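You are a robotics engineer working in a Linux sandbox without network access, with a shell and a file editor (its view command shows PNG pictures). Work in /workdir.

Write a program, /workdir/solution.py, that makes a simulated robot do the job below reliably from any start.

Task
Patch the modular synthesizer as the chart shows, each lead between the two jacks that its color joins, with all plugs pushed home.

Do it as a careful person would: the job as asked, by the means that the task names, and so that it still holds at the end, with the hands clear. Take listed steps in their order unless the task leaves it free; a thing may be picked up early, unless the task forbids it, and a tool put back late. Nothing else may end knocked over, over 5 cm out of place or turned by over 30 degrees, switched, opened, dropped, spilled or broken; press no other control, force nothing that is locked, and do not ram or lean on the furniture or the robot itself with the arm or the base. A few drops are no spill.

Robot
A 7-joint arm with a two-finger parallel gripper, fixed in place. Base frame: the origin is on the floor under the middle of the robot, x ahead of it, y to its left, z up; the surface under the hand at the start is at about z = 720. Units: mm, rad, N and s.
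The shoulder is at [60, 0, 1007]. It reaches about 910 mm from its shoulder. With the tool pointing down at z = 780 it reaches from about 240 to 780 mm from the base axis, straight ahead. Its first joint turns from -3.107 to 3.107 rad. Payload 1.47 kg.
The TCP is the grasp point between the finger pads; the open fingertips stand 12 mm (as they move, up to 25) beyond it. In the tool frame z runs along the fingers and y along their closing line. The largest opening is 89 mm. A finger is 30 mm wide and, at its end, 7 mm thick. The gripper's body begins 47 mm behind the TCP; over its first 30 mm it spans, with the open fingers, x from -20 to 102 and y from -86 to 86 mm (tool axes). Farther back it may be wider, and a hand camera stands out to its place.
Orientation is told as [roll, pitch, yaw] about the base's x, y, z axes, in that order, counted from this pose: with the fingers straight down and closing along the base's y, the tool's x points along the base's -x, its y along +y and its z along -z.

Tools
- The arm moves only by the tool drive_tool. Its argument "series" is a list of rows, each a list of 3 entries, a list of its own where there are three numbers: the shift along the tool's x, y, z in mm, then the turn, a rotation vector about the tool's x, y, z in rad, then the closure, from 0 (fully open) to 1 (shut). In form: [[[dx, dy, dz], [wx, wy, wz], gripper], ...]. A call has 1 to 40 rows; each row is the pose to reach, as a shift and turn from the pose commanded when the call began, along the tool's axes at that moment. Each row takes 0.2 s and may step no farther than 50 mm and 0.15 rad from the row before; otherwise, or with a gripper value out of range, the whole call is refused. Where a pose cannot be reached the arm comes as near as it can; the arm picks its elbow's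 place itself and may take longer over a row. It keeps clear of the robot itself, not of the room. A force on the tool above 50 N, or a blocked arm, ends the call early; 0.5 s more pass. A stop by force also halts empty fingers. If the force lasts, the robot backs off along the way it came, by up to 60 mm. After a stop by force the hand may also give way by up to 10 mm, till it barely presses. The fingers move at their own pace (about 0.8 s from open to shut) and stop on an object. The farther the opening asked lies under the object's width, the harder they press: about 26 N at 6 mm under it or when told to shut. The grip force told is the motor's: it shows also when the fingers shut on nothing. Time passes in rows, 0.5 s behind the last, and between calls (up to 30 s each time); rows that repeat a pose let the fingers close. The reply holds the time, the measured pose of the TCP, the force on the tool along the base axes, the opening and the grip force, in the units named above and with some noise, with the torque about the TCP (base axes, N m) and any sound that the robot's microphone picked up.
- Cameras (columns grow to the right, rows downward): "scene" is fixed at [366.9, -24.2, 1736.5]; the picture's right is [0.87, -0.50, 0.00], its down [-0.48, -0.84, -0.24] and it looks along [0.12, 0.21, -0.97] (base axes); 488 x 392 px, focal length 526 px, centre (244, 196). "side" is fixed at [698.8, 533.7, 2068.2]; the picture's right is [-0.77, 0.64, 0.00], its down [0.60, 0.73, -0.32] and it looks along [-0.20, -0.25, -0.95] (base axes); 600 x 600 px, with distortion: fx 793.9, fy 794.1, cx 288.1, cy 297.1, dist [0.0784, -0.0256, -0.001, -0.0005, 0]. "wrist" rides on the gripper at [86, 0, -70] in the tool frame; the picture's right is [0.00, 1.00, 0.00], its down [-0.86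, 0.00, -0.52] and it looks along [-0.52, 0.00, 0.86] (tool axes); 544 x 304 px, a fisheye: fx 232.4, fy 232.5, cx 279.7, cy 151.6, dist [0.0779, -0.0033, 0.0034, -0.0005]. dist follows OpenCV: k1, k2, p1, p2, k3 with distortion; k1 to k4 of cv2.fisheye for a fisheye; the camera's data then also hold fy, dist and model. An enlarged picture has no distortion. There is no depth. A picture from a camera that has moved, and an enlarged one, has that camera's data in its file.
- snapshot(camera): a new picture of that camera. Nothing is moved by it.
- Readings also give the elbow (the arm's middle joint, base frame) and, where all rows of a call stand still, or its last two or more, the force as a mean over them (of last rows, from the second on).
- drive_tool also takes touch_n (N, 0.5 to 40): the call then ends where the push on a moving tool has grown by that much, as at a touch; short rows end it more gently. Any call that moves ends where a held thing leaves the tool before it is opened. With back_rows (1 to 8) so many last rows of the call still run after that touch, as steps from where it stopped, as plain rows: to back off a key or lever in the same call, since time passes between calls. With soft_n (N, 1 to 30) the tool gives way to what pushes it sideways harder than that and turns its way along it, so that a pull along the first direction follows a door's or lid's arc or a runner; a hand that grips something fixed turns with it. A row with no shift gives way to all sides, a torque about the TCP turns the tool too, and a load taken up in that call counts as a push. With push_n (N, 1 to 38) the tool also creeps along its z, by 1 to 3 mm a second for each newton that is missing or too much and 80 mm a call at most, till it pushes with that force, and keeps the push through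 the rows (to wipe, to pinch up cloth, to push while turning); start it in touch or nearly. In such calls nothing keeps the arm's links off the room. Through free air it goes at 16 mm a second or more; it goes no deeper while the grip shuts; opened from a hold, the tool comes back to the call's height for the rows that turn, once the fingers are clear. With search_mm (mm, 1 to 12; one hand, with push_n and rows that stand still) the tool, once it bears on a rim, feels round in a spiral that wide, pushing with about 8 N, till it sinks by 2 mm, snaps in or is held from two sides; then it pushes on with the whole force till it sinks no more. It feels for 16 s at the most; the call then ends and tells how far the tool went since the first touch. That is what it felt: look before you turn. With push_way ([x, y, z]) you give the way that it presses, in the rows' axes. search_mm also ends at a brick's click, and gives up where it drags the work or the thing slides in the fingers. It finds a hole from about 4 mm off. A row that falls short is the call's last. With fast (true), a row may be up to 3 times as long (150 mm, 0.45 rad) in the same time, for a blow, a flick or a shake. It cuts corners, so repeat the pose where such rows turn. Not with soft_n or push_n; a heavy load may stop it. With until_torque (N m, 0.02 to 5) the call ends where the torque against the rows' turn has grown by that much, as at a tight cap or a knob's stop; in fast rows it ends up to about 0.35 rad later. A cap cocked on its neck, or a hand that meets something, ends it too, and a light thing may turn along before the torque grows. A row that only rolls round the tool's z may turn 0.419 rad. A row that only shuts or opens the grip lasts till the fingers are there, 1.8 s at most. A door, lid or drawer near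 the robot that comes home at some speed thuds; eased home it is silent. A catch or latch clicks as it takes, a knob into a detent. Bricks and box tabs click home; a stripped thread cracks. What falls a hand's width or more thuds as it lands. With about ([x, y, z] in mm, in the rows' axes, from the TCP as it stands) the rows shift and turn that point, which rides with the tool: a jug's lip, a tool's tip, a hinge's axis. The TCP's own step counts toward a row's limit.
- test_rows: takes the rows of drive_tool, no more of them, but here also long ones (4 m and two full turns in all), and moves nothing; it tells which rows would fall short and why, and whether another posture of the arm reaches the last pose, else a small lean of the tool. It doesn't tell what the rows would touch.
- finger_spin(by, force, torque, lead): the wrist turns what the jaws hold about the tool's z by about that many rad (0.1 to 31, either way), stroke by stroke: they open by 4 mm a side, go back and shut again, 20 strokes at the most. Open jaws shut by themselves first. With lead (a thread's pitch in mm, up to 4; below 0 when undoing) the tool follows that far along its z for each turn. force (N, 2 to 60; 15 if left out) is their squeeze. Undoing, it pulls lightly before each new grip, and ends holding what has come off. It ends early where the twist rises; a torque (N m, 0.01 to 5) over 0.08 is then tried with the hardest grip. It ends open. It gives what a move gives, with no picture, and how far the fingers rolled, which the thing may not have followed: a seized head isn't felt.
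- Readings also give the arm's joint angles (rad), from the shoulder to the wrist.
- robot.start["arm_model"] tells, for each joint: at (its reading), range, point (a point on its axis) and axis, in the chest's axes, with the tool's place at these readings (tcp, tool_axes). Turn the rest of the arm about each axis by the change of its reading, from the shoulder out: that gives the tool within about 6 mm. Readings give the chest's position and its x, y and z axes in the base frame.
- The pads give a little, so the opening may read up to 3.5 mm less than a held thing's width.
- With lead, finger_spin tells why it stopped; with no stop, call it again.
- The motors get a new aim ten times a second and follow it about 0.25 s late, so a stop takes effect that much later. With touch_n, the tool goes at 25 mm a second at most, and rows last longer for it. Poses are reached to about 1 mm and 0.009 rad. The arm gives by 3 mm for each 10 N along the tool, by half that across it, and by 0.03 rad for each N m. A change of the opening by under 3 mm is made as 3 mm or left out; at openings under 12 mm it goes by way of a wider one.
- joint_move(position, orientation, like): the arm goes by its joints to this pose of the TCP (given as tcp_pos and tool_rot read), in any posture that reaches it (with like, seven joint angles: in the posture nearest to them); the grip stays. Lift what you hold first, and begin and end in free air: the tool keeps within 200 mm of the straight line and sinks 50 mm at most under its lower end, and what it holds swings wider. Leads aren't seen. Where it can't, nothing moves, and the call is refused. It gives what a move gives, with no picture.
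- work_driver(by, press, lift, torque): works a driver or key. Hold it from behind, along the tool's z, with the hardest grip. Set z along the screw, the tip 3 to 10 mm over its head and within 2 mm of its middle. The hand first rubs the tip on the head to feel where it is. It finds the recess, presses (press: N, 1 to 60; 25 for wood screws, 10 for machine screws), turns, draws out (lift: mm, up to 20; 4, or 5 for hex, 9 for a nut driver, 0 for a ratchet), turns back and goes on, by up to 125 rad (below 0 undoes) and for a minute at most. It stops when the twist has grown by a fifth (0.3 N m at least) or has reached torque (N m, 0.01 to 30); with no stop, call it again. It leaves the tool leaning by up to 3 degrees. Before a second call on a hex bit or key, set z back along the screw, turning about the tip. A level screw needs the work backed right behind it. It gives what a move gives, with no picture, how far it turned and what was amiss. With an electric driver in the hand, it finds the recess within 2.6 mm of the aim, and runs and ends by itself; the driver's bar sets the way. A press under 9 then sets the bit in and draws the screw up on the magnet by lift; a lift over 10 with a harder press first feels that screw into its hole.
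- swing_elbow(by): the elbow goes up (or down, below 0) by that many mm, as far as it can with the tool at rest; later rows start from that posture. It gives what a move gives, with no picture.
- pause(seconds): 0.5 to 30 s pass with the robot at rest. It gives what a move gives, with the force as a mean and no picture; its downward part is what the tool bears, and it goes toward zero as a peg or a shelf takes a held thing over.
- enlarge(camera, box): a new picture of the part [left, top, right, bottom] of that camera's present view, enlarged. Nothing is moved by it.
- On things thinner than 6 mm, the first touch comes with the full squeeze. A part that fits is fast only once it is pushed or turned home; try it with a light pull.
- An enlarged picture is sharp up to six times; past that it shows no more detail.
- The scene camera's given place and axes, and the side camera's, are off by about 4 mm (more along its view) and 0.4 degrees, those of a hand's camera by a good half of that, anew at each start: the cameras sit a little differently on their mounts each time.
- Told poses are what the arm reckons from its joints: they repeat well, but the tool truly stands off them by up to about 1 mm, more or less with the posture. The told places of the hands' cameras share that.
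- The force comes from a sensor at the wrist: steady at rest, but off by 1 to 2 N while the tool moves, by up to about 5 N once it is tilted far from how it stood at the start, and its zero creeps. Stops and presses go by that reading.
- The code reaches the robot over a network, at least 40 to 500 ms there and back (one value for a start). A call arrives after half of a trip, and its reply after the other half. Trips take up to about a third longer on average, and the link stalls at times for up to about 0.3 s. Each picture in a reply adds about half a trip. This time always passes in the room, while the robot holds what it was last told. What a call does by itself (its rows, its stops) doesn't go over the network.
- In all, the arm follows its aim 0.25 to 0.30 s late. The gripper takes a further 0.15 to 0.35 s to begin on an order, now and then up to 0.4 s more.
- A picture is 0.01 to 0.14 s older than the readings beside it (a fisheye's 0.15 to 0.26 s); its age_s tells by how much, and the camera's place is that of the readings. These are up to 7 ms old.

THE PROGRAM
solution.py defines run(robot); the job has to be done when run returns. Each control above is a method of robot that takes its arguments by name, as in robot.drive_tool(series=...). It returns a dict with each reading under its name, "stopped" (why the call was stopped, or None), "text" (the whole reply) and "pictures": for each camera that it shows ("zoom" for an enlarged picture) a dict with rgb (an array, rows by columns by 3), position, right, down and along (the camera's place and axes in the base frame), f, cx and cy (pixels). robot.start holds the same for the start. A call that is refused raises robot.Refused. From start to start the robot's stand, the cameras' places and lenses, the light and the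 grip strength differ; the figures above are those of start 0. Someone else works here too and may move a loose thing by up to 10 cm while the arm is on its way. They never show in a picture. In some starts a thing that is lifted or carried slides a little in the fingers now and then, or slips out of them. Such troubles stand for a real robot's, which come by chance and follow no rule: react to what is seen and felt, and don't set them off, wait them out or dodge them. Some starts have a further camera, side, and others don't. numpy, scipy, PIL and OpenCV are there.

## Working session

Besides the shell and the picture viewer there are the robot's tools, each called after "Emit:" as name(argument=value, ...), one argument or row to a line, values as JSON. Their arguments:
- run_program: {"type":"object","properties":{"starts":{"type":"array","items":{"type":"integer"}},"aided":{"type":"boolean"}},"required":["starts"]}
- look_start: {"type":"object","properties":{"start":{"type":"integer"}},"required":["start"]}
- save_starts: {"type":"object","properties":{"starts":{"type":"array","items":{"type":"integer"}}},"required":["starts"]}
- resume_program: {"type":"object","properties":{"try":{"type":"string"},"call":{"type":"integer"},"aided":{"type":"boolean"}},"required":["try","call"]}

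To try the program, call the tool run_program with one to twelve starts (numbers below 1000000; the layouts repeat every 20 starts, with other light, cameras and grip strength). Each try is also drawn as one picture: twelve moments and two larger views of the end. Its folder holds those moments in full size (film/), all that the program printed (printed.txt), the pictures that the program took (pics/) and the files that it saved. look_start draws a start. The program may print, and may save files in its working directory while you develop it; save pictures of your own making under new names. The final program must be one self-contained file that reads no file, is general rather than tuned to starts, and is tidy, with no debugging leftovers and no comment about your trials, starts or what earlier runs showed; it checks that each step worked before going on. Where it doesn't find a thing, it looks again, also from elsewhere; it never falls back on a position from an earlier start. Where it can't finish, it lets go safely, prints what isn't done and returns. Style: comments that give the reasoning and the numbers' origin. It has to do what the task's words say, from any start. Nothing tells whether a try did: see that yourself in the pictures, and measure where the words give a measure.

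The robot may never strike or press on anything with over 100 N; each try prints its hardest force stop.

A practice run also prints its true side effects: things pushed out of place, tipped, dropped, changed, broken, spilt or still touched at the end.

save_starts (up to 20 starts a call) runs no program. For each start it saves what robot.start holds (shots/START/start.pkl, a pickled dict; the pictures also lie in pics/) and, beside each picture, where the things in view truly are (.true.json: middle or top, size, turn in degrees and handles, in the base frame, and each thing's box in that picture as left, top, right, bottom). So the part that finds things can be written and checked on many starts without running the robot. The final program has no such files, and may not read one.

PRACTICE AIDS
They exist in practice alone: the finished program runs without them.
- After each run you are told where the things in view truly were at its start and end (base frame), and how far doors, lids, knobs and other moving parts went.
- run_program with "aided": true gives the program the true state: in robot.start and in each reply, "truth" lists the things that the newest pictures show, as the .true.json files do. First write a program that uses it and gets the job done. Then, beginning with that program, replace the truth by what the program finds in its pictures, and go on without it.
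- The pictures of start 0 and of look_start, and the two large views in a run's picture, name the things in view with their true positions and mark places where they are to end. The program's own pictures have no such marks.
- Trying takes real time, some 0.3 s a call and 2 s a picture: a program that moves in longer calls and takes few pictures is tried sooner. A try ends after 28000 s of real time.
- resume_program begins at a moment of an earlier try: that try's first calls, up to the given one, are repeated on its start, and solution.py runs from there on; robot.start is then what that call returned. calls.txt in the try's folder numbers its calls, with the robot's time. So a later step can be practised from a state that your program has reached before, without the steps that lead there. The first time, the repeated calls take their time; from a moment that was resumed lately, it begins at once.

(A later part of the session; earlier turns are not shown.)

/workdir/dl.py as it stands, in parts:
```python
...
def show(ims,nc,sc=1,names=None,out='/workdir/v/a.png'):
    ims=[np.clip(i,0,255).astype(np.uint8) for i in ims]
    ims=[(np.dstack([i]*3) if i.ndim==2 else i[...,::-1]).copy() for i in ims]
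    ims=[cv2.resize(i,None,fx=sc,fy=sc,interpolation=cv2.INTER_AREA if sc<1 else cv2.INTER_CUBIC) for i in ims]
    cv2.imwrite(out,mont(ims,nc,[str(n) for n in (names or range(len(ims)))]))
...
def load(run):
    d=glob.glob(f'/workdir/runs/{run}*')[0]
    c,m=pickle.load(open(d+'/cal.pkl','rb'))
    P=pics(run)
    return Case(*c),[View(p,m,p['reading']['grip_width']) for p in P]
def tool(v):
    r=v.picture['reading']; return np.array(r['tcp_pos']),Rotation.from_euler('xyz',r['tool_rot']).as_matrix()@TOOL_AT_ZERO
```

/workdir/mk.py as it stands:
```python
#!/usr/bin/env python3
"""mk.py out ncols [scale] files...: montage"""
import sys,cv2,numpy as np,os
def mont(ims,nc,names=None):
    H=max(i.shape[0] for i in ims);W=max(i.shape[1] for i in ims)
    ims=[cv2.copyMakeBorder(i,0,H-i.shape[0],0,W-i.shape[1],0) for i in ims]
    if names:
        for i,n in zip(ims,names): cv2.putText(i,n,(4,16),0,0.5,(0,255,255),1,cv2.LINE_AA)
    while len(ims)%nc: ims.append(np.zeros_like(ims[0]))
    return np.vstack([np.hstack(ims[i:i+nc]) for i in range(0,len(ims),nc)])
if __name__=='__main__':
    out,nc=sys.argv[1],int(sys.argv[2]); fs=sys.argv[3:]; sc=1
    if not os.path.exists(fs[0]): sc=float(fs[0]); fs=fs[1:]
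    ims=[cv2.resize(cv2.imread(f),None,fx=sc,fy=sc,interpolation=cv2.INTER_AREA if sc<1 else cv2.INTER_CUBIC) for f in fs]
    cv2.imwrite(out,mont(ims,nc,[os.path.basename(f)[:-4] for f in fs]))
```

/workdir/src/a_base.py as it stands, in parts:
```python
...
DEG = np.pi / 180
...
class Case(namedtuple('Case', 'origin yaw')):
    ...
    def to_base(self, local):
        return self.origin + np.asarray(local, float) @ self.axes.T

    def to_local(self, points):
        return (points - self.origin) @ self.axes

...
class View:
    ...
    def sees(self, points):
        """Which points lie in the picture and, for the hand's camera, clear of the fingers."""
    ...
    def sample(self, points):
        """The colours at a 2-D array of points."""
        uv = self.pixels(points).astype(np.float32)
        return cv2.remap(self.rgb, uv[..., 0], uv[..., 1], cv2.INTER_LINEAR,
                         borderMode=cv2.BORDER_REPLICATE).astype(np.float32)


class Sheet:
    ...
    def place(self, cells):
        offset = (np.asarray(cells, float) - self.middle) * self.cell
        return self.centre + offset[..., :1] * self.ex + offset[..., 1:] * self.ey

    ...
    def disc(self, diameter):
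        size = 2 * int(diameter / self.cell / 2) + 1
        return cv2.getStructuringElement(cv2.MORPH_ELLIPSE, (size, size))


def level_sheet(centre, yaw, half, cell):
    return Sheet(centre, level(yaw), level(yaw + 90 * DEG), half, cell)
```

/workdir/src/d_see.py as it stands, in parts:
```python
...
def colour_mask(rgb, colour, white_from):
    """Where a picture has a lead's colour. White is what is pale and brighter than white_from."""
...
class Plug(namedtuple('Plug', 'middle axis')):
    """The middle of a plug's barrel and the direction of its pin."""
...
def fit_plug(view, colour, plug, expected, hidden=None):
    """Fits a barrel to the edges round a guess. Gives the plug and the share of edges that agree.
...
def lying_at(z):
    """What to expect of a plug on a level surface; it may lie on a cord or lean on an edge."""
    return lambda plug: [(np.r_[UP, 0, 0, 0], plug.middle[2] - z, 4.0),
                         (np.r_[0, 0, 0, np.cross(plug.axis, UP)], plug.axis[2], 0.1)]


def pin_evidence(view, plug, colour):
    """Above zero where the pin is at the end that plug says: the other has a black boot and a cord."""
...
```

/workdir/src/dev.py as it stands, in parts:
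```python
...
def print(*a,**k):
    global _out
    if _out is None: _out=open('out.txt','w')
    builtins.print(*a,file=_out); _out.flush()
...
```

```bash
cd /workdir && cat src/c_case.py src/d_see.py
```

```text
# ---------------------------------------------------------------- finding the case

def ring_response(view, sheet):
    """How much each cell looks like the middle of a jack: a white ring on a dark ground."""
    reach = int(10.5 / sheet.cell)
    radius = sheet.cell * np.hypot(*np.mgrid[-reach:reach + 1, -reach:reach + 1])
    ring = np.clip(0.5 + np.minimum(radius - HOLE_RADIUS, NUT_RADIUS - radius) / sheet.cell, 0, 1)
    grey = view.sample(sheet.points).mean(2)
    ring = ring.astype(np.float32)
    fit = cv2.matchTemplate(grey, ring, cv2.TM_CCOEFF_NORMED)
    contrast = cv2.matchTemplate(grey, ring, cv2.TM_CCOEFF) / (ring.var() * ring.size)
    # A nut is over 100 grey levels brighter than the panel; faint rings are grain or carpet.
    response = np.pad(fit * np.clip(contrast / 40, 0, 1), reach)
    return response * view.sees(sheet.points)


def find_case(views, panel_z):
    """The case's rough place from distant views: where most rings fit the pattern of the jacks."""
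    sheet = level_sheet(np.array([350.0, 0.0, panel_z]), 0.0, (600, 900), 1.5)
    pattern = np.array(list(JACKS.values()))
    best, best_score = None, 3.0     # six rings that fit half-way, at least
    for view in views:
        response = ring_response(view, sheet)
        nearby = cv2.dilate(response, sheet.disc(7))
        rows, cols = np.nonzero((response == cv2.dilate(response, sheet.disc(20))) & (response > 0.35))
        strongest = np.argsort(-response[rows, cols])[:50]
        rings = sheet.points[rows[strongest], cols[strongest]]
        for a, b in itertools.permutations(rings, 2):
            apart = np.linalg.norm(b - a) / 58.0
            # The panel faces the robot, so its back is the far side.
            if round(apart) not in (2, 3, 4) or abs(apart - round(apart)) > 0.08 or np.cross(b - a, a)[2] < 0:
                continue
            axes = turn(bearing(b - a) * UP)
            origins = (a + b) / 2 - (pattern + [29.0 * round(apart), 0, 0]) @ axes.T
            cells = np.round(sheet.cells(origins[:, None] + pattern @ axes.T)).astype(int)
            cells = np.clip(cells, 0, 2 * sheet.middle)
            scores = nearby[cells[..., 1], cells[..., 0]].sum(1)
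            if scores.max() > best_score:
                best, best_score = Case(origins[scores.argmax()], bearing(b - a)), scores.max()
    return best


def find_nut(view, near, slack):
    """The middle of the bare, whole nut within slack of a point on the panel, or None."""
    sheet = level_sheet(near, 0.0, (slack + 11, slack + 11), 0.2)
    if not view.sees_round(near, 9):
        return None
    grey = cv2.GaussianBlur(view.sample(sheet.points).mean(2), (0, 0), 1.0)
    dark, bright = np.percentile(grey, [30, 97])
    for share in (0.5, 0.35, 0.65):  # a shadow may lie over the nut or over the print beside it
        mask = (grey > dark + share * (bright - dark)).astype(np.uint8)
        for outline in cv2.findContours(mask, cv2.RETR_LIST, cv2.CHAIN_APPROX_NONE)[0]:
            moments = cv2.moments(outline)
            if moments['m00'] < 100:
                continue
            middle = np.array([moments['m10'], moments['m01']]) / moments['m00']
            radii = np.linalg.norm(outline[:, 0] - middle, axis=1) * sheet.cell
            place = sheet.place(middle)
            if (NUT_RADIUS - 1.3 < radii.min() and radii.max() < NUT_RADIUS + 1.6
                    and np.linalg.norm(place - near) < slack and not mask[int(middle[1]), int(middle[0])]):
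                return place
    return None


def sight_jacks(view, case, slack):
    """{jack: pixel} for the free jacks that a view shows."""
    places = {key: find_nut(view, case.jack(key), slack) for key in JACKS}
    return {key: view.pixels(place) for key, place in places.items() if place is not None}


def case_in_view(view, case, slack):
    """The case shifted to fit the nuts in one view, and those nuts.

    The arm is off by up to a millimetre, differently in each posture; this takes that out.
    """
    seen = sight_jacks(view, case, slack)

    def errors(shift):
        return np.r_[np.ravel([np.cross(view.rays(pixel), case.jack(key) + shift - view.position)
                               for key, pixel in seen.items()]), shift * [0.02, 0.02, 0.1]]

    return case._replace(origin=case.origin + least_squares(errors, np.zeros(3), loss='soft_l1', f_scale=0.2).x), seen


def calibrate(sightings, case):
    """The case's pose and the hand camera's mounting error that explain all sightings at once."""
    def errors(v):
        guess, out = Case(v[:3], v[3]), []
        for view, seen in sightings:
            view = view.remounted(v[4:])
            for key, pixel in seen.items():
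                scale = np.linalg.norm(guess.jack(key) - view.position) / view.focal
                out.extend((view.pixels(guess.jack(key)) - pixel) * scale)
        # In mm on the panel; the mount is known to about 2.5 mm and 0.25 degrees.
        return np.r_[out, 0.3 * v[4:7] / 2.5, 0.3 * v[7:] / (0.25 * DEG)]

    fit = least_squares(errors, np.r_[case.origin, case.yaw, np.zeros(6)], loss='soft_l1', f_scale=0.5,
                        x_scale=[1, 1, 1, 0.01, 1, 1, 1, 0.01, 0.01, 0.01])
    return Case(fit.x[:3], fit.x[3]), fit.x[4:], np.sqrt(np.mean(fit.fun[:-6] ** 2))


# ---------------------------------------------------------------- colours and the chart

HUES = {'red': 4.0, 'yellow': 47.0, 'green': 131.0, 'blue': 219.0}      # degrees
COLOURS = (*HUES, 'white')


def colour_mask(rgb, colour, white_from):
    """Where a picture has a lead's colour. White is what is pale and brighter than white_from."""
    hue, saturation, value = np.moveaxis(cv2.cvtColor(rgb, cv2.COLOR_RGB2HSV), -1, 0)
    if colour == 'white':
        mask = (saturation < 0.22) & (value > white_from)
    else:                            # the leads' saturation is over 0.45, the bench's under 0.25
        mask = (np.abs((hue - HUES[colour] + 180) % 360 - 180) < 22) & (saturation > 0.33) & (value > 20)
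    return mask.astype(np.uint8)


def chart_sheet(case):
    """The plane in which the chart stands: behind the case, leaning back by 30 degrees."""
    return Sheet(case.to_base([0.0, 216.0, 68.0]), case.axes[:, 0],
                 case.axes @ [0.0, np.sin(30 * DEG), np.cos(30 * DEG)], (330, 190), 1.5)


def read_chart(view, case):
    """{colour: its two jacks}, or None. The chart draws each jack as a disc of its lead's colour."""
    sheet = chart_sheet(case)
    rgb, seen = view.sample(sheet.points), view.sees(sheet.points)
    if not seen.any():
        return None
    paper = np.percentile(rgb.mean(2)[seen], 95)

    def share(mask, inner, outer):
        """How much of the ring between two radii round each cell the mask covers."""
        reach = int(outer / sheet.cell)
        radius = sheet.cell * np.hypot(*np.mgrid[-reach:reach + 1, -reach:reach + 1])
        ring = ((radius >= inner) & (radius <= outer)).astype(np.float32)
        return cv2.filter2D(mask.astype(np.float32), -1, ring / ring.sum())

    # The discs are 22 mm wide, on dark grey; the legend's squares and the room are not.
    dark_grey = seen & (rgb.max(2) < 0.7 * paper) & (np.ptp(rgb, axis=2) < 0.2 * rgb.max(2))
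    on_drawing = share(dark_grey, 14, 19) > 0.55
    discs = []
    for colour in COLOURS:
        cover = share(colour_mask(rgb, colour, 0.8 * paper) & seen, 0, 9.5) * on_drawing
        for _ in range(2):
            row, col = np.unravel_index(cover.argmax(), cover.shape)
            if cover[row, col] < 0.5:                    # a drawn cord alone covers a third
                return None
            discs.append((row * sheet.cell, col * sheet.cell, colour))
            cv2.circle(cover, (int(col), int(row)), int(25 / sheet.cell), 0, -1)
    discs.sort()
    rows = [sorted(half, key=lambda disc: disc[1]) for half in (discs[:5], discs[5:])]
    across = np.array([[disc[1] for disc in row] for row in rows])
    pitch = np.diff(across).mean()
    if np.abs(np.diff(across) - pitch).max() > 0.3 * pitch or np.abs(across[0] - across[1]).max() > 0.4 * pitch:
        return None
    return {colour: [(col, row) for col, row in JACKS if rows[row][col][2] == colour] for colour in COLOURS}


# ---------------------------------------------------------------- plugs that lie about

class Plug(namedtuple('Plug', 'middle axis')):
    """The middle of a plug's barrel and the direction of its pin."""

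    def along(self, distance):
        return self.middle + np.multiply.outer(distance, self.axis)

    @property
    def tip(self):
        return self.along(BARREL_LENGTH / 2 + PIN_LENGTH)


def silhouette(plug, eye):
    """Points on the outline of the barrel as seen from eye, and the outward direction at each."""
    ahead = (eye - plug.middle) @ plug.axis
    abeam = eye - plug.along(ahead)
    near, across = unit(abeam), unit(np.cross(plug.axis, abeam))
    graze = np.arccos(BARREL_RADIUS / np.linalg.norm(abeam))
    points, normals = [], []
    for side in (-1, 1):
        radial = np.cos(graze) * near + side * np.sin(graze) * across
        for station in np.linspace(-13, 14, 10):
            points.append(plug.along(station) + BARREL_RADIUS * radial)
            normals.append(radial)
    for end, rounding in ((1, 0.1), (-1, 1.2)):          # the rim at the boot is rounded
        # Of an end that faces the eye the far rim shows, but not behind the pin or the boot.
        facing = end * ahead > BARREL_LENGTH / 2
        for angle in np.array([40, 47, 54, 61, 68] if facing else [5, 18, 31, 44, 57]) * DEG:
            for side in (-1, 1):
                radial = (-1 if facing else 1) * np.cos(angle) * near + side * np.sin(angle) * across
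                point = plug.along(end * (BARREL_LENGTH / 2 - rounding)) + (BARREL_RADIUS - rounding) * radial
                normal = unit(np.cross(point - eye, np.cross(plug.axis, radial)))
                normal *= np.sign(normal @ (radial + end * plug.axis))
                points.append(point + rounding * normal)
                normals.append(normal)
    return np.array(points), np.array(normals)


def likeness(rgb, colour):
    """A measure that falls from a barrel to whatever is behind it, and mixes as light does."""
    if colour == 'white':
        return rgb.mean(-1)
    return rgb @ np.cos((HUES[colour] - np.array([0, 120, 240])) * DEG)


def fit_plug(view, colour, plug, expected, hidden=None):
    """Fits a barrel to the edges round a guess. Gives the plug and the share of edges that agree.

    One picture tells little about range and slope, so expected(plug) lists what is known
    besides: (derivative by shift and turn, error, standard deviation). hidden(points)
    tells which points of the outline cannot be seen.
    """
    for reach in (3.0, 2.0, 1.2, 0.8):
        points, normals = silhouette(plug, view.position)
        if hidden:
            shown = ~hidden(points)
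            points, normals = points[shown], normals[shown]
        offsets = np.arange(-reach - 0.4, reach + 0.45, 0.1)
        tangents = unit(np.cross(normals, points - view.position))
        lines = points[:, None] + offsets[:, None] * normals[:, None]
        profiles = np.mean([likeness(view.sample(lines + slide * tangents[:, None]), colour)
                            for slide in (-0.4, 0.0, 0.4)], 0)
        fall = np.maximum(-np.gradient(gaussian_filter1d(profiles, 1.5, axis=1), axis=1), 0)[:, 2:-2] + 1e-6
        peak = fall.max(1, keepdims=True)
        near_peak = np.abs(np.arange(fall.shape[1]) - fall.argmax(1)[:, None]) < 5
        weights = np.maximum(fall - 0.6 * peak, 0) * near_peak
        edges = weights @ offsets[2:-2] / weights.sum(1)
        clear = peak[:, 0] > 0.15 * np.median(peak)
        slopes = np.hstack([normals, np.cross(points - plug.middle, normals)])
        known = [*expected(plug), (np.r_[0, 0, 0, plug.axis], 0.0, 0.01)]
        step = np.zeros(6)
        for tolerance in reach * np.array([1.0, 0.5, 0.25, 0.25]):
            weight = clear / np.sqrt(1 + ((edges - slopes @ step) / tolerance) ** 2) / 0.2
            step = np.linalg.lstsq(np.vstack([slopes * weight[:, None], [d / sd for d, _, sd in known]]),
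                                   np.r_[edges * weight, [-error / sd for _, error, sd in known]], rcond=None)[0]
        plug = Plug(plug.middle + step[:3], turn(step[3:]) @ plug.axis)
    return plug, np.mean(clear & (np.abs(edges - slopes @ step) < 0.35))


def lying_at(z):
    """What to expect of a plug on a level surface; it may lie on a cord or lean on an edge."""
    return lambda plug: [(np.r_[UP, 0, 0, 0], plug.middle[2] - z, 4.0),
                         (np.r_[0, 0, 0, np.cross(plug.axis, UP)], plug.axis[2], 0.1)]


def pin_evidence(view, plug, colour):
    """Above zero where the pin is at the end that plug says: the other has a black boot and a cord."""
    across = np.outer(np.linspace(-1, 1, 7), unit(np.cross(plug.axis, plug.middle - view.position)))

    def patch(end, first, last, half_width):
        stations = end * (BARREL_LENGTH / 2 + np.linspace(first, last, 8))
        return view.sample(plug.along(stations)[:, None] + half_width * across)

    barrel = patch(1, -24, -8, 3).max(2).mean()
    shine = [np.percentile(patch(end, 4, 8, 2).mean(2), 80) for end in (1, -1)]
    cord = [colour_mask(patch(end, 12, 17, 3), colour, 0.85 * barrel).any(1).mean() for end in (1, -1)]
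    return np.log((shine[0] + 5) / (shine[1] + 5)) + (0.3 if colour == 'white' else 0.8) * (cord[1] - cord[0])


def find_plugs(view, colour, sheet):
    """The plugs of a colour that lie at about a level sheet's height."""
    rgb, seen = view.sample(sheet.points), view.sees(sheet.points)
    if not seen.any():
        return []
    ground = np.median(rgb.max(2)[seen])
    whole = cv2.erode(seen.astype(np.uint8), sheet.disc(3), borderValue=0)
    plugs = []
    for white_from in ground * np.array([1.35, 1.6, 1.15, 2.1] if colour == 'white' else [0]):
        # Opening drops the cords (4 mm) and leaves the barrels (14 mm).
        mask = cv2.morphologyEx(colour_mask(rgb, colour, white_from) * seen, cv2.MORPH_OPEN, sheet.disc(5.5))
        mask &= cv2.dilate(cv2.morphologyEx(mask, cv2.MORPH_OPEN, sheet.disc(9.5)), sheet.disc(3))
        for contour in cv2.findContours(mask, cv2.RETR_EXTERNAL, cv2.CHAIN_APPROX_NONE)[0]:
            middle, size, angle = cv2.minAreaRect(contour)
            width, length = np.sort(size) * sheet.cell
            if not (10.5 < width < 23 and 19 < length < 50 and 1.3 < length / width < 3.3
                    and cv2.contourArea(contour) > 0.75 * size[0] * size[1]
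                    and whole[contour[:, 0, 1], contour[:, 0, 0]].all()):
                continue
            angle = angle * DEG + (90 * DEG if size[0] < size[1] else 0)
            plug = Plug(sheet.place(middle), np.cos(angle) * sheet.ex + np.sin(angle) * sheet.ey)
            evidence = pin_evidence(view, plug, colour)
            plug, agreed = fit_plug(view, colour, plug._replace(axis=np.copysign(1, evidence) * plug.axis),
                                    lying_at(sheet.centre[2]))
            if (agreed > 0.6 and pin_evidence(view, plug, colour) > 0.15
                    and all(np.linalg.norm(other.middle - plug.middle) > 10 for other in plugs)):
                plugs.append(plug)
    return plugs
```

```bash
cd /workdir && cat src/e_plan.py src/f_job.py
```

```text
# ---------------------------------------------------------------- grasps and room

# A lying plug has to end upright. The hand takes it leaning back by 60 degrees and puts it
# in leaning forward by 30: any flatter, the wrist would meet the mat or the arm's limits.
PICK_LEAN = -60 * DEG
PICK_OPENING = 25.0                  # over 5 mm of play on each side of a barrel
FINGER_CORNER = np.array([-FINGER_HALF_WIDTH, 0.0, FINGERTIP])   # the lowest point at PICK_LEAN
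FINGER_END = np.array([0.0, 0.0, FINGERTIP])
CORNER_BEHIND = 4.0                  # behind the barrel's middle, which centres the pads' touch on it
CRUISE = 125.0                       # TCP over the panel; upright cords arch to about 80


def slab(xs, half_width, z):
    """Points across the hand at one place along the tool's z."""
    return [(x, y, z) for x in np.linspace(*xs, 4) for y in np.linspace(-half_width, half_width, 2 + int(half_width / 9))]


def finger_outline(z):
    """How far a finger or its link stands outside the pad's face, as the hand's camera shows it."""
    return np.interp(z, [-45, -37, -25, -15, 7, 10], [44, 29, 17, 17, 12, 7])


# Fingers and links, the camera and the wrist, in tool axes, with the jaws at PICK_OPENING.
HAND_POINTS = np.vstack(
    [slab((-15, 15) if z > -15 else (-20, 20), PICK_OPENING / 2 + finger_outline(z), z) for z in np.arange(25, -80, -6)]
    + [slab((20, 102), 30, z) for z in (-58, -80, -100)]
    + [slab((-46, 46), 46, z) for z in np.arange(-80, -261, -20)])


def leaning_grasp(plug):
    return Pose.putting(FINGER_CORNER, plug.along(-CORNER_BEHIND) - BARREL_RADIUS * UP, bearing(plug.axis), PICK_LEAN)


def upright_grasp(plug, yaw):
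    return Pose.putting(FINGER_END, plug.middle - BARREL_RADIUS * UP, yaw, 0.0)


def winding(pose):
    """About how far the last joint is turned from the middle of its range."""
    return wrap(pose.yaw - wrist_bearing(pose))


def gap_to_plugs(case, pose, jacks, height):
    """The least distance from the hand to what stands this high in these jacks."""
    points = case.to_local(pose.p + HAND_POINTS @ pose.axes.T)
    points[:, 2] = np.maximum(points[:, 2] - height, 0)
    return min([np.linalg.norm(points - JACKS[key], axis=1).min() - BARREL_RADIUS for key in jacks], default=np.inf)


def gap_to_furniture(case, pose):
    """The least distance from the hand to the case with its 8 mm knobs, or to the chart."""
    x, y, z = case.to_local(pose.p + HAND_POINTS @ pose.axes.T).T
    to_case = np.linalg.norm(np.maximum([np.abs(x) - CASE_HALF[0], np.abs(y) - CASE_HALF[1], z - 8], 0), axis=0)
    before_chart = (216 - y) * np.cos(30 * DEG) + (z - 68) * np.sin(30 * DEG)
    to_chart = np.linalg.norm(np.maximum([np.abs(x) - 220, before_chart, z - 205], 0), axis=0)
    return min(to_case.min(), to_chart.min())


class MatMap:
    """What the pictures last showed on the mat: bare mat, or a cord of which colour."""

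    UNKNOWN, BARE = -2, -1

    def __init__(self, case):
        self.case = case
        self.sheet = level_sheet(case.to_base([0.0, -35.0, 2.0 - MAT_DEPTH]), case.yaw, (430, 200), 1.5)
        self.shows = np.full(self.sheet.points.shape[:2], self.UNKNOWN)
        local = case.to_local(self.sheet.points)
        self.under_case = np.all(np.abs(local[..., :2]) < CASE_HALF + 3, -1)

    def update(self, view):
        rgb, seen = view.sample(self.sheet.points), view.sees(self.sheet.points) & ~self.under_case
        rgb = cv2.GaussianBlur(rgb, (0, 0), 0.6)
        saturation = cv2.cvtColor(rgb, cv2.COLOR_RGB2HSV)[..., 1]
        greyish = seen & (saturation < 0.12)
        if greyish.sum() < 500:
            return
        mat = np.median(rgb[greyish], 0)
        relative = rgb / mat
        brightness = relative.mean(2)
        # Shadows keep the mat's tint; the bench's differs by about a fifth.
        bare = (np.ptp(relative, axis=2) < 0.13 * brightness) & (brightness > 0.35) & (brightness < 1.4)
        shows = np.where(bare, self.BARE, self.UNKNOWN)
        for index, colour in enumerate(COLOURS):
            near = cv2.dilate(colour_mask(rgb, colour, 1.4 * mat.max()), self.sheet.disc(5)) > 0
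            shows[near & (shows == self.UNKNOWN)] = index
        self.shows[seen] = shows[seen]

    def room(self, moving_colour, plugs):
        """A function that tells how far points are from anything but the lead that is to move."""
        free = ((self.shows == self.BARE) | (self.shows == COLOURS.index(moving_colour))).astype(np.uint8)
        free = cv2.morphologyEx(free, cv2.MORPH_CLOSE, np.ones((2, 2), np.uint8))     # single grainy cells
        for plug in plugs:
            ends = np.round(self.sheet.cells(plug.along(np.array([-22.0, 42.0])))).astype(int)
            cv2.line(free, ends[0].tolist(), ends[1].tolist(), 0, int(12 / self.sheet.cell))
        distance = cv2.distanceTransform(np.pad(free, 1), cv2.DIST_L2, 5) * self.sheet.cell

        def at(points):
            cells = np.clip(np.round(self.sheet.cells(points)).astype(int) + 1, 0, np.array(distance.shape[::-1]) - 1)
            return distance[cells[..., 1], cells[..., 0]]
        return at


# ---------------------------------------------------------------- the job

class Job:
    def __init__(self, robot):
        self.robot = robot
        self.hand = Hand(robot)
        self.case = self.mat = self.patch = None
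        self.loose = {colour: [] for colour in COLOURS}      # where lying plugs were last seen
        self.filled = {}                                     # jack: colour of the plug in it

    @property
    def resting_z(self):
        """The height of the axis of a plug that lies on the mat."""
        return self.case.origin[2] - MAT_DEPTH + BARREL_RADIUS

    # ---- getting about

    def route(self, pose):
        """Stops that lead to a pose over everything that stands on the bench."""
        here, cruise = self.hand.pose, self.case.origin[2] + CRUISE
        return [here.at_height(max(here.p[2], cruise)), pose.at_height(max(pose.p[2], cruise)), pose]

    def tidy_posture(self):
        """Brings the elbow back over the shoulder; long series of turns let it wander."""
        place = self.case.to_base([0.0, -120.0, 220.0])
        yaw = bearing(place - SHOULDER)
        orientation = Rotation.from_matrix(Pose(place, yaw, 0.0).axes @ TOOL_AT_ZERO).as_euler('xyz')
        self.hand.move(self.route(self.hand.pose)[0])
        try:
            self.hand.note(self.robot.joint_move(position=place.tolist(), orientation=orientation.tolist(),
                                                 like=[yaw, 0.0, 0.0, 1.8, 0.0, 1.5, 0.0]))
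        except self.robot.Refused:
            self.hand.move(*self.route(Pose(place, yaw, 0.0)))

    def look(self, point, radius, distance, swing=0.0, lean=-15 * DEG):
        """An enlarged picture of a point's surroundings, or None where the arm cannot get it."""
        for extra in (0.0, -20 * DEG, 20 * DEG):
            pose = viewing_pose(point, distance, bearing(point - SHOULDER) + swing, lean + extra)
            if gap_to_furniture(self.case, pose) > 25 and self.hand.can_reach(*self.route(pose)):
                self.hand.move(*self.route(pose))
                return self.hand.zoom(point, radius)
        return None

    # ---- the survey

    def survey(self):
        self.case = find_case([View(p) for p in self.robot.start['pictures'].values()], TABLE_Z + PANEL_HEIGHT)
        if self.case is None:
            raise Trouble('the synthesizer was not found')
        self.hand.grip(PICK_OPENING)
        self.tidy_posture()
        sightings = []
        for swing, lean in ((-135, 25), (-70, 0), (0, -20), (70, 0), (135, 25)):
            view = self.look(self.case.to_base([0.0, -12.0, 0.0]), 135, 240, swing * DEG, lean * DEG)
            seen = sight_jacks(view, self.case, 16) if view else {}
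            if len(seen) >= 4:
                sightings.append((view, seen))
                self.case, self.hand.mount, misfit = calibrate(sightings, self.case)
        if len(sightings) < 3 or misfit > 1.0:
            raise Trouble('the jacks could not be measured')
        print('case', self.case, self.hand.mount, misfit)
        for swing, lean in ((0, -50), (25, -35), (-25, -35)):
            view = self.look(chart_sheet(self.case).centre, 240, 400, swing * DEG, lean * DEG)
            self.patch = view and read_chart(view, self.case)
            if self.patch:
                break
        else:
            raise Trouble('the chart could not be read')
        self.mat = MatMap(self.case)
        for x, y in ((-270.0, -80.0), (270.0, -80.0), (0.0, -140.0)):
            self.look_over(self.case.to_base([x, y, BARREL_RADIUS - MAT_DEPTH]))

    def look_over(self, point, swing=0.0):
        """Renews the map and the list of lying plugs round a point."""
        view = self.look(point, 165, 340, swing)
        if view is None:
            return
        self.mat.update(view)
        sheet = level_sheet(point, self.case.yaw, (240, 240), 1.0)
        for colour in COLOURS:
            found = [plug for plug in find_plugs(view, colour, sheet) if not self.is_in_jack(view, plug)]
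            unseen = [plug for plug in self.loose[colour] if not view.sees_round(plug.middle, 32)
                      and all(np.linalg.norm(plug.middle - other.middle) > 12 for other in found)]
            self.loose[colour] = (found + unseen)[:2 - list(self.filled.values()).count(colour)]
        print('loose', *[f"{c[0]}({','.join(str(int(v)) for v in self.case.to_local(p.middle))};{round(wrap(bearing(p.axis) - self.case.yaw) / DEG)})" for c, l in self.loose.items() for p in l])

    def is_in_jack(self, view, plug):
        sight = unit(plug.middle - view.position)
        return any(np.linalg.norm(np.cross(self.case.jack(key) + BARREL_LENGTH / 2 * UP - view.position, sight)) < 12
                   for key in self.filled)

    # ---- taking a plug

    def takes_leaning(self, plug):
        """Whether the hand has room and reach for the leaning grasp."""
        grasp = leaning_grasp(plug)
        return (gap_to_furniture(self.case, grasp) > 8 and gap_to_plugs(self.case, grasp, self.filled, 80) > 8
                and abs(winding(grasp)) < 150 * DEG
                and np.linalg.norm(grasp.p - 250 * grasp.axes[:, 2] - SHOULDER) < 660
                and self.hand.can_reach(*self.route(grasp)))

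    def other_plugs(self, plug):
        return [other for plugs in self.loose.values() for other in plugs
                if np.linalg.norm(other.middle - plug.middle) > 10]

    def staging_place(self, colour, plug, jack):
        """The nearest bare place on the mat where the plug can be laid for the leaning grasp."""
        room = self.mat.room(colour, self.other_plugs(plug))
        places = self.mat.sheet.points[::5, ::5].reshape(-1, 3) + (BARREL_RADIUS - 2) * UP
        anchors = [self.case.jack(key) for key, c in self.filled.items() if c == colour]
        options = []
        for yaw in np.arange(24) * 15 * DEG + self.case.yaw:
            axis = level(yaw)
            # Room for the boot, the fingers, the barrel's front and the pin.
            spare = np.min([room(places + station * axis) - need
                            for station, need in ((-26, 10), (-4, 24), (18, 12), (42, 8))], 0)
            cost = (0.5 * np.linalg.norm(places - plug.middle, axis=1) + np.linalg.norm(places - jack, axis=1)
                    + 50 * abs(wrap(yaw - bearing(plug.axis))) - 8 * np.minimum(spare, 6))
            fits = spare > 0
            for anchor in anchors:
                fits &= np.linalg.norm(places - 26 * axis - anchor, axis=1) < CORD_LENGTH - 130
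            options += [(c, Plug(place, axis)) for c, place in zip(cost[fits], places[fits])]
        options.sort(key=lambda option: option[0])
        refused = []
        for _, option in options:
            if any(option.axis @ other.axis > 0.99 and np.linalg.norm(option.middle - other.middle) < 35 for other in refused):
                continue
            grasp = leaning_grasp(option)
            if gap_to_furniture(self.case, grasp) < 25 or gap_to_plugs(self.case, grasp, self.filled, 80) < 20:
                continue
            # A released plug turns a little, so the grasp has to work to either side too.
            if all(self.takes_leaning(option._replace(axis=turn(by * DEG * UP) @ option.axis)) for by in (-8, 8)):
                return option
            refused.append(option)
        raise Trouble(f'there is no room to turn the {colour} plug')

    def close_look(self, colour, plug):
        """The plug as it is seen now, from just over it."""
        view = self.hand.zoom(plug.middle, 55)
        found = find_plugs(view, colour, level_sheet(plug.middle, bearing(plug.axis), (60, 45), 0.5))
        found = [other for other in found if np.linalg.norm(other.middle - plug.middle) < 20 and other.axis @ plug.axis > 0.9]
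        if not found:
            raise Trouble(f'the {colour} plug is no longer where it lay')
        seen = min(found, key=lambda other: np.linalg.norm(other.middle - plug.middle))
        print('close', np.round(self.case.to_local(seen.middle), 1), round(wrap(bearing(seen.axis) - self.case.yaw) / DEG, 1), round(seen.axis[2] / DEG, 1))
        if abs(seen.middle[2] - self.resting_z) < 6:         # as near as its size in a picture tells
            sight = seen.middle - view.position
            seen = Plug(seen.middle + sight * (self.resting_z - seen.middle[2]) / sight[2], level(bearing(seen.axis)))
        return seen

    def grasp(self, colour, plug, grasp_of):
        """Looks again from over the plug, feels for the ground beside it and shuts. Gives the plug in tool axes."""
        self.hand.move(*self.route(grasp_of(plug).moved(50 * UP)))
        plug = self.close_look(colour, plug)
        grasp = grasp_of(plug)
        if gap_to_furniture(self.case, grasp) < 2.5:
            raise Trouble(f'the {colour} plug lies too near the case')
        self.hand.move(grasp.moved(25 * UP), grasp.moved(7 * UP), step=15)
        self.hand.settle(grasp.moved(7 * UP), 1.2)
        self.hand.shift(-12 * UP, step=1.0, rest=0, touch_n=2.5)
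        ground = self.hand.p[2] - grasp.p[2]
        print('ground', round(ground, 1))
        self.hand.shift(1.0 * UP)
        self.hand.grip(0)
        if abs(self.hand.width - 2 * BARREL_RADIUS) > 1.5:
            raise Trouble(f'the jaws shut to {self.hand.width} mm, which is not a barrel')
        middle = plug.middle + min(ground, 1.5) * UP
        return Plug((middle - self.hand.p) @ self.hand.axes * [1, 0, 1], unit(plug.axis @ self.hand.axes * [1, 0, 1]))

    def turn_on_mat(self, colour, plug, jack):
        """Lays a plug where the leaning grasp can take it."""
        target = self.staging_place(colour, plug, jack)
        print('stage', np.round(self.case.to_local(target.middle)), round(wrap(bearing(target.axis) - self.case.yaw) / DEG))
        by = wrap(bearing(target.axis) - bearing(plug.axis))
        flip = min((0.0, np.pi), key=lambda f: abs(winding(upright_grasp(plug, bearing(plug.axis) + f + by / 2))))
        self.grasp(colour, plug, lambda p: upright_grasp(p, bearing(p.axis) + flip))
        down = upright_grasp(target, bearing(target.axis) + flip)
        here = self.hand.pose
        # Coming in pin first leaves the cord trailing straight behind.
        entry = down.moved(30 * UP - 35 * target.axis)
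        stops = [here.moved(30 * UP), entry]
        if min(gap_to_furniture(self.case, pose) for pose in self.hand.path(stops, 20, 0.2)) < 30:
            stops = self.route(entry)
        self.hand.move(*stops, down.moved(14 * UP - 15 * target.axis), down.moved(10 * UP), step=25)
        self.hand.shift(-16 * UP, step=1.5, rest=0, touch_n=2.5)
        self.hand.shift(1.0 * UP)
        self.hand.grip(PICK_OPENING)
        self.hand.shift(40 * UP)
        self.loose[colour] = [target] + [other for other in self.loose[colour] if other is not plug]
        return target

    # ---- putting it in

    def insertion_yaw(self, held, key):
        """From which side to lean in: clear of the upright plugs, and without twisting the cord much."""
        jack, lean = self.case.jack(key), np.arctan2(held.axis[0], held.axis[2])

        def deep(yaw):
            return Pose.putting(held.tip, jack - 22 * UP, yaw, lean)

        def cost(yaw):
            gaps = [gap_to_plugs(self.case, deep(yaw), self.filled, height) for height in (44, 80)]
            return (abs(winding(deep(yaw)) - winding(self.hand.pose)) * 6 + 100 * (gaps[0] < 5) - min(gaps[1], 25)
                    + 40 * max(abs(winding(deep(yaw))) - 140 * DEG, 0))

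        for yaw in sorted(self.case.yaw + np.array([-15, -30, -45, -59, -121, -135, -150, -165]) * DEG, key=cost):
            upright = Pose.putting(FINGER_END, jack + BARREL_LENGTH * UP, yaw, 0.0)
            if self.hand.can_reach(*self.route(deep(yaw)), upright):
                return yaw
        raise Trouble(f'jack {key} is out of reach')

    def insert(self, colour, held, key):
        jack, lean = self.case.jack(key), np.arctan2(held.axis[0], held.axis[2])
        self.hand.shift(40 * UP)
        self.hand.zoom(self.hand.p + self.hand.axes @ held.along(10), 42)
        yaw = self.insertion_yaw(held, key)
        print('held', held, 'yaw', round(wrap(yaw - self.case.yaw) / DEG))

        def over(height):
            return Pose.putting(held.tip, jack + height * UP, yaw, lean)

        here = self.hand.pose
        high = over(95)
        self.hand.move(here.at_height(self.case.origin[2] + 70), Pose(here.at_height(high.p[2] + 15).p, here.yaw, 0.0), high, step=30)
        self.hand.zoom(self.hand.p + self.hand.axes @ held.along(10), 42)
        self.hand.move(over(30), step=20)
        view = self.hand.zoom(jack + 35 * UP, 75)
        near, seen = case_in_view(view, self.case, 8)
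        print('nut', key in seen, len(seen), np.round(near.origin - self.case.origin, 2))
        jack = near.jack(key)
        self.hand.move(over(5), step=10)
        self.hand.settle(over(5), 0.7)
        for radius, angle in [(0, 0)] + [(2.2, a) for a in range(0, 360, 60)] + [(4.2, a) for a in range(0, 360, 30)]:
            if radius:
                self.hand.shift(4 * UP)
                self.hand.move(over(4).moved(radius * level(yaw + angle * DEG)))
            self.hand.shift(-30 * UP, step=1.0, rest=0, touch_n=3.5)
            tip = self.hand.p + self.hand.axes @ held.tip - jack
            print('tip', np.round(tip @ turn(yaw * UP), 1))
            if tip[2] < -5:
                break
            self.hand.zoom(jack + 15 * UP, 40)
        else:
            raise Trouble('no entry')
        self.hand.grip(PICK_OPENING)
        self.filled[key] = colour
        self.push_home(key, jack + (tip[2] + PIN_LENGTH + BARREL_LENGTH) * UP, yaw)

    def push_home(self, key, shoulder, yaw):
        """Shuts on the boot and presses on the barrel's shoulder: the pads' friction gives only 20 N."""
        self.hand.move(Pose.putting(FINGER_END, shoulder + 3 * UP, yaw, 0.0), step=10)
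        self.hand.grip(0)
        home = False
        for force in (22, 32, 38):
            # Giving way sideways matters: a side load binds the pin.
            self.hand.shift(np.zeros(3), rest=15, push_n=force, soft_n=1)
            left = self.hand.p[2] - FINGERTIP - BARREL_LENGTH - self.case.origin[2]
            home = 'snap' in str(self.hand.reading.get('heard', '')) or left < 0.8
            print('push', force, round(left, 1), self.hand.reading.get('heard'))
            if home:
                break
        self.hand.shift(np.zeros(3), rest=8, push_n=2, soft_n=1)
        self.hand.grip(PICK_OPENING)
        self.hand.shift(70 * UP)
        if not home:
            raise Trouble(f'the plug in jack {key} did not go home')

    # ---- the whole

    def find(self, colour):
        """The lying plugs of a colour, freshly seen."""
        wanted = 2 - list(self.filled.values()).count(colour)
        if self.loose[colour]:
            self.look_over(np.mean([plug.middle for plug in self.loose[colour]], 0))
        for x, y in ((0.0, -140.0), (-270.0, -80.0), (270.0, -80.0)):
            if len(self.loose[colour]) >= wanted:
                break
            self.look_over(self.case.to_base([x, y, BARREL_RADIUS - MAT_DEPTH]))
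        if not self.loose[colour]:
            raise Trouble(f'no loose {colour} plug is in sight')
        return self.loose[colour]

    def plug_one(self, colour):
        plugs = self.find(colour)
        # The plug that lies farther out goes first, to the jack nearer the other: that drags the least.
        plugs = sorted(plugs, key=lambda p: (gap_to_furniture(self.case, upright_grasp(p, bearing(p.axis))) < 15,
                                             np.linalg.norm(p.middle - self.case.origin)))
        other, plug = plugs[0], plugs[-1]
        key = min((k for k in self.patch[colour] if k not in self.filled),
                  key=lambda k: np.linalg.norm(self.case.jack(k) - other.middle))
        print('=====', colour, key)
        for _ in range(3):
            if self.takes_leaning(plug):
                break
            target = self.turn_on_mat(colour, plug, self.case.jack(key))
            plug = min(self.find(colour), key=lambda p: np.linalg.norm(p.middle - target.middle))
        else:
            raise Trouble(f'the {colour} plug would not lie right')
        held = self.grasp(colour, plug, leaning_grasp)
        self.loose[colour] = [p for p in self.loose[colour] if p is not plug]
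        self.insert(colour, held, key)
```

```bash
cd /workdir && cat src/dev.py e1.py b.sh o.sh dl.py
```

```text
import pickle, time, traceback, builtins, sys
_out=None
def print(*a,**k):
    global _out
    if _out is None: _out=open('out.txt','w')
    builtins.print(*a,file=_out); _out.flush()
np.set_printoptions(precision=2,suppress=True,linewidth=200)
class Spy:
    """dev only: logs calls"""
    def __init__(s, robot):
        s._r=robot; s.start=robot.start; s.Refused=robot.Refused; s.n=0; s.log=[]; s.lastp=None; s.job=None
    def __getattr__(s,name):
        f=getattr(s._r,name)
        def g(**k):
            s.n+=1
            try: r=f(**k)
            except s.Refused as e:
                print(f'   #{s.n} {name} REFUSED {e}'); raise
            if name in('snapshot','enlarge'):
                s.log.append((s.n,name,k,r['pictures'],s.lastp))
                print(f'   #{s.n} {name} pic{len(s.log)-1} {sys._getframe(2).f_code.co_name}')
            elif name=='test_rows':
                print(f"   #{s.n} test {str(r.get('would fall short'))[:150]}")
            else:
                s.lastp={a:b for a,b in r.items() if a not in('pictures','text')}
                p=np.array(r['tcp_pos'])
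                if s.job is not None and s.job.case is not None: p=s.job.case.to_local(p)
                print(f"   #{s.n} {sys._getframe(1).f_code.co_name} n={len(k.get('series',[]))} {({a:b for a,b in k.items() if a not in ('series','position','orientation','like')} or '')} t={r['t']} p={np.round(p,1)} F={np.round(r.get('mean force',r['wrist_force']),1)} w={r['grip_width']} q={np.round(r['joint angles'],1)} {r.get('heard','')} {(r['stopped'] or '')[:70]}")
            return r
        return g
def run(robot):
    spy=Spy(robot)
    try: body(spy)
    except Exception:
        print(traceback.format_exc()); builtins.print(traceback.format_exc()[-300:])
    finally:
        pickle.dump(spy.log,open('log.pkl','wb'))
        if spy.job is not None and spy.job.case is not None: pickle.dump((tuple(spy.job.case),spy.job.hand.mount),open('cal.pkl','wb'))
def body(robot):
    job=Job(robot); robot.job=job
    job.survey()
    for colour in ['white','blue','green','yellow','red']:
        for _ in range(2):
            job.plug_one(colour)
        job.look(job.case.origin,190,330)
#!/bin/bash
# b.sh [experiment]: dev build
cd /workdir; cat src/[a-z]_*.py src/dev.py ${1:-e1.py} > solution.py; python3 -m py_compile solution.py
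#!/bin/bash
# o.sh run: the digest of a run (no call lines, except stops by force)
d=$(ls -d /workdir/runs/$1* | head -1)
grep -v -e '^   #' -e '^  File' -e '^    ' $d/out.txt | cut -c1-${2:-200}
grep -e 'limit' -e 'left the' -e REFUSED -e blocked $d/out.txt | grep '^   #' | cut -c1-220
import glob,pickle,sys
for f in sorted(glob.glob('/workdir/src/[a-z]_*.py')): exec(compile(open(f).read(),f,'exec'))
from mk import mont
def pics(run):
    log=pickle.load(open(glob.glob(f'/workdir/runs/{run}*/log.pkl')[0],'rb'))
    return [dict(list(l[3].values())[0],n=l[0],reading=l[4]) for l in log]
def show(ims,nc,sc=1,names=None,out='/workdir/v/a.png'):
    ims=[np.clip(i,0,255).astype(np.uint8) for i in ims]
    ims=[(np.dstack([i]*3) if i.ndim==2 else i[...,::-1]).copy() for i in ims]
    ims=[cv2.resize(i,None,fx=sc,fy=sc,interpolation=cv2.INTER_AREA if sc<1 else cv2.INTER_CUBIC) for i in ims]
    cv2.imwrite(out,mont(ims,nc,[str(n) for n in (names or range(len(ims)))]))
np.set_printoptions(precision=2,suppress=True,linewidth=200)

def load(run):
    d=glob.glob(f'/workdir/runs/{run}*')[0]
    c,m=pickle.load(open(d+'/cal.pkl','rb'))
    P=pics(run)
    return Case(*c),[View(p,m,p['reading']['grip_width']) for p in P]
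def tool(v):
    r=v.picture['reading']; return np.array(r['tcp_pos']),Rotation.from_euler('xyz',r['tool_rot']).as_matrix()@TOOL_AT_ZERO
```

```bash
cd /workdir && cat runs/018*/out.txt | cut -c1-220 | tail -40; cat > t1.py <<'E'
from dl import *
case,V=load('018')
v=V[-1]
p,ax=tool(v)
print(case.to_local(p))
sheet=level_sheet(case.to_base([-94,-114,-43]),case.yaw+np.pi,(60,45),0.25)
show([v.rgb,v.sample(sheet.points)],2)
E
python3 t1.py
```

```text
   #24 test None
   #25 move n=10  t=37.4 p=[-246.7 -140.2  207.4] F=[ 0.1  0.  -0.7] w=25.1 q=[ 0.7 -0.6  0.4  2.5  0.3  0.9 -0.2]  
   #26 enlarge pic6 look
loose r(-306,-109,-46;-90) r(-352,-109,-46;-90) g(-210,-109,-48;-90) g(-256,-109,-46;-90) w(-92,-113,-44;-180)
   #27 test None
   #28 move n=15  t=41.5 p=[ 227.1 -127.4  206.7] F=[ 0.9 -0.3 -0.5] w=25.1 q=[ 0.1 -0.1 -0.   2.2  0.   0.8 -0. ]  
   #29 enlarge pic7 look
loose r(-306,-109,-46;-90) r(-352,-109,-46;-90) y(352,-108,-47;-90) y(307,-108,-46;-90) g(-210,-109,-48;-90) g(-256,-109,-46;-90) b(256,-108,-46;-90) b(211,-108,-47;-90) w(-92,-113,-44;-180)
   #30 test None
   #31 move n=10  t=44.5 p=[ -19.6 -201.4  206.8] F=[-0.2  0.4 -0.6] w=25.1 q=[ 0.3 -0.8  0.1  2.7  0.1  1.  -0.1]  
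   #32 enlarge pic8 look
loose r(-306,-109,-46;-90) r(-352,-109,-46;-90) y(352,-108,-47;-90) y(307,-108,-46;-90) g(-210,-109,-48;-90) g(-256,-109,-46;-90) b(256,-108,-46;-90) b(211,-108,-47;-90) w(-96,-113,-50;-180) w(-96,-158,-49;-180)
   #33 test None
   #34 move n=6  t=46.8 p=[ -98.3 -201.5  200.6] F=[-0.   0.5 -0.5] w=25.1 q=[ 0.5 -0.9  0.2  2.8  0.2  1.  -0.2]  
   #35 enlarge pic9 look
loose r(-306,-109,-46;-90) r(-352,-109,-46;-90) y(352,-108,-47;-90) y(307,-108,-46;-90) g(-213,-108,-47;-89) g(-256,-109,-46;-90) b(256,-108,-46;-90) b(211,-108,-47;-90) w(-94,-113,-42;-180) w(-93,-158,-44;179)
===== white (3, 0)
   #36 test None
   #37 test None
stage [  -3. -130.  -43.] 150
   #38 move n=18  t=51.6 p=[ -93.8 -113.    25.4] F=[ 0.4  0.1 -0.5] w=25.1 q=[ 0.8  0.  -0.   2.6  0.   0.6 -1.6]  
   #39 enlarge pic10 close_look
Traceback (most recent call last):
  File "solution.py", line 1050, in run
    try: body(spy)
         ~~~~^^^^^
  File "solution.py", line 1061, in body
    job.plug_one(colour)
    ~~~~~~~~~~~~^^^^^^^^
  File "solution.py", line 1009, in plug_one
    target = self.turn_on_mat(colour, plug, self.case.jack(key))
  File "solution.py", line 890, in turn_on_mat
    self.grasp(colour, plug, lambda p: upright_grasp(p, bearing(p.axis) + flip))
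    ~~~~~~~~~~^^^^^^^^^^^^^^^^^^^^^^^^^^^^^^^^^^^^^^^^^^^^^^^^^^^^^^^^^^^^^^^^^^
  File "solution.py", line 868, in grasp
    plug = self.close_look(colour, plug)
  File "solution.py", line 857, in close_look
    raise Trouble(f'the {colour} plug is no longer where it lay')
<run_path>.Trouble: the white plug is no longer where it lay

[ -93.82 -112.98   25.42]
```

View /workdir/v/a.png

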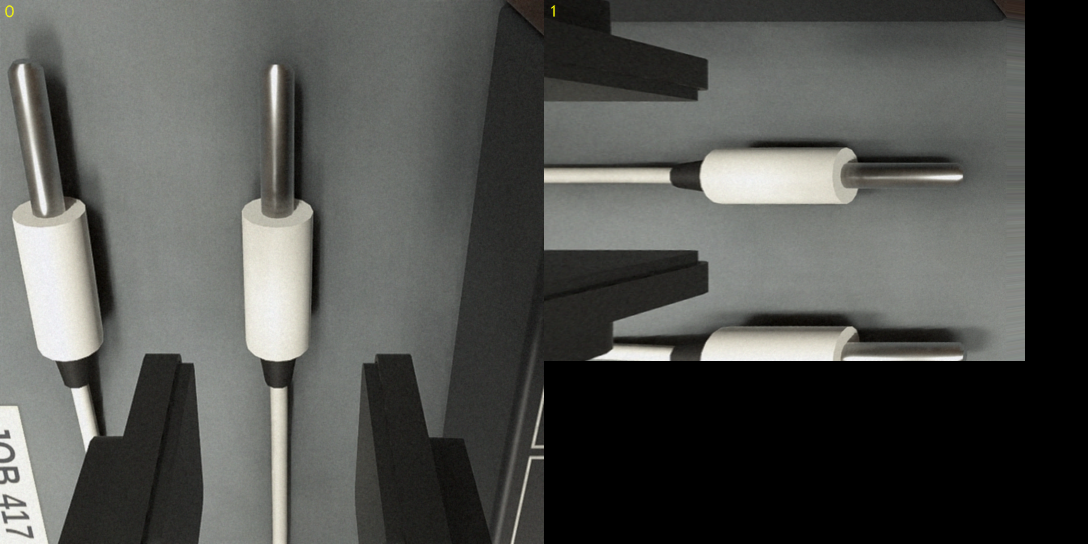

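```bash
cd /workdir && cat > t1.py <<'E'
from dl import *
case,V=load('018')
view=V[-1]; colour='white'
sheet=level_sheet(case.to_base([-94,-113,-42]),case.yaw+np.pi,(60,45),0.5)
rgb, seen = view.sample(sheet.points), view.sees(sheet.points)
ground = np.median(rgb.max(2)[seen]); print(ground)
whole = cv2.erode(seen.astype(np.uint8), sheet.disc(3), borderValue=0)
ims=[rgb,seen*255.]
for white_from in ground * np.array([1.35, 1.6, 1.15, 2.1]):
        mask = cv2.morphologyEx(colour_mask(rgb, colour, white_from) * seen, cv2.MORPH_OPEN, sheet.disc(5.5))
        mask &= cv2.dilate(cv2.morphologyEx(mask, cv2.MORPH_OPEN, sheet.disc(9.5)), sheet.disc(3))
        ims.append(mask*255.)
        for contour in cv2.findContours(mask, cv2.RETR_EXTERNAL, cv2.CHAIN_APPROX_NONE)[0]:
            middle, size, angle = cv2.minAreaRect(contour)
            width, length = np.sort(size) * sheet.cell
            print(width,length,cv2.contourArea(contour)/size[0]/size[1],whole[contour[:, 0, 1], contour[:, 0, 0]].all())
            angle = angle * DEG + (90 * DEG if size[0] < size[1] else 0)
            plug = Plug(sheet.place(middle), np.cos(angle) * sheet.ex + np.sin(angle) * sheet.ey)
            evidence = pin_evidence(view, plug, colour)
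            plug, agreed = fit_plug(view, colour, plug._replace(axis=np.copysign(1, evidence) * plug.axis),lying_at(sheet.centre[2]))
            print(evidence,agreed,pin_evidence(view, plug, colour),case.to_local(plug.middle),plug.axis@case.axes)
show(ims,3,1.5)
E
python3 t1.py
```

```text
114.0
5.5 25.0 0.9763636363636364 False
0.912186574935913 1.0 0.11168782487511635 [ -94.51 -157.49  -42.36] [ 1.   -0.01 -0.02]
12.5 35.5 0.9397183098591549 True
-0.7727471172809601 0.95 -0.23237170577049254 [ -93.83 -112.79  -42.5 ] [-1.    0.    0.01]
5.0 25.0 0.93 False
0.9564034461975097 1.0 0.11318370401859283 [ -94.51 -157.49  -42.35] [ 1.   -0.01 -0.02]
12.0 33.5 0.929726368159204 True
-0.8280674695968628 0.95 -0.23237170577049254 [ -93.83 -112.79  -42.5 ] [-1.    0.    0.01]
6.0 25.5 0.9730392156862745 False
0.9905356884002685 1.0 0.11318370401859283 [ -94.51 -157.49  -42.36] [ 1.   -0.01 -0.02]
10.381014823913574 15.665212631225586 0.7840325249719322 True
0.26682300567626954 0.525 0.4388492822647095 [-125.66 -134.66  -34.14] [-0.35 -0.93  0.11]
12.382089614868164 19.430835723876953 0.782437329083268 False
-0.8626735925674438 0.475 -0.042359258979558945 [-102.42 -136.78  -30.18] [-0.85  0.14  0.51]
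13.0 35.5 0.9263271939328278 True
-0.780087697505951 0.95 -0.23237170577049254 [ -93.83 -112.79  -42.5 ] [-1.    0.    0.01]
```

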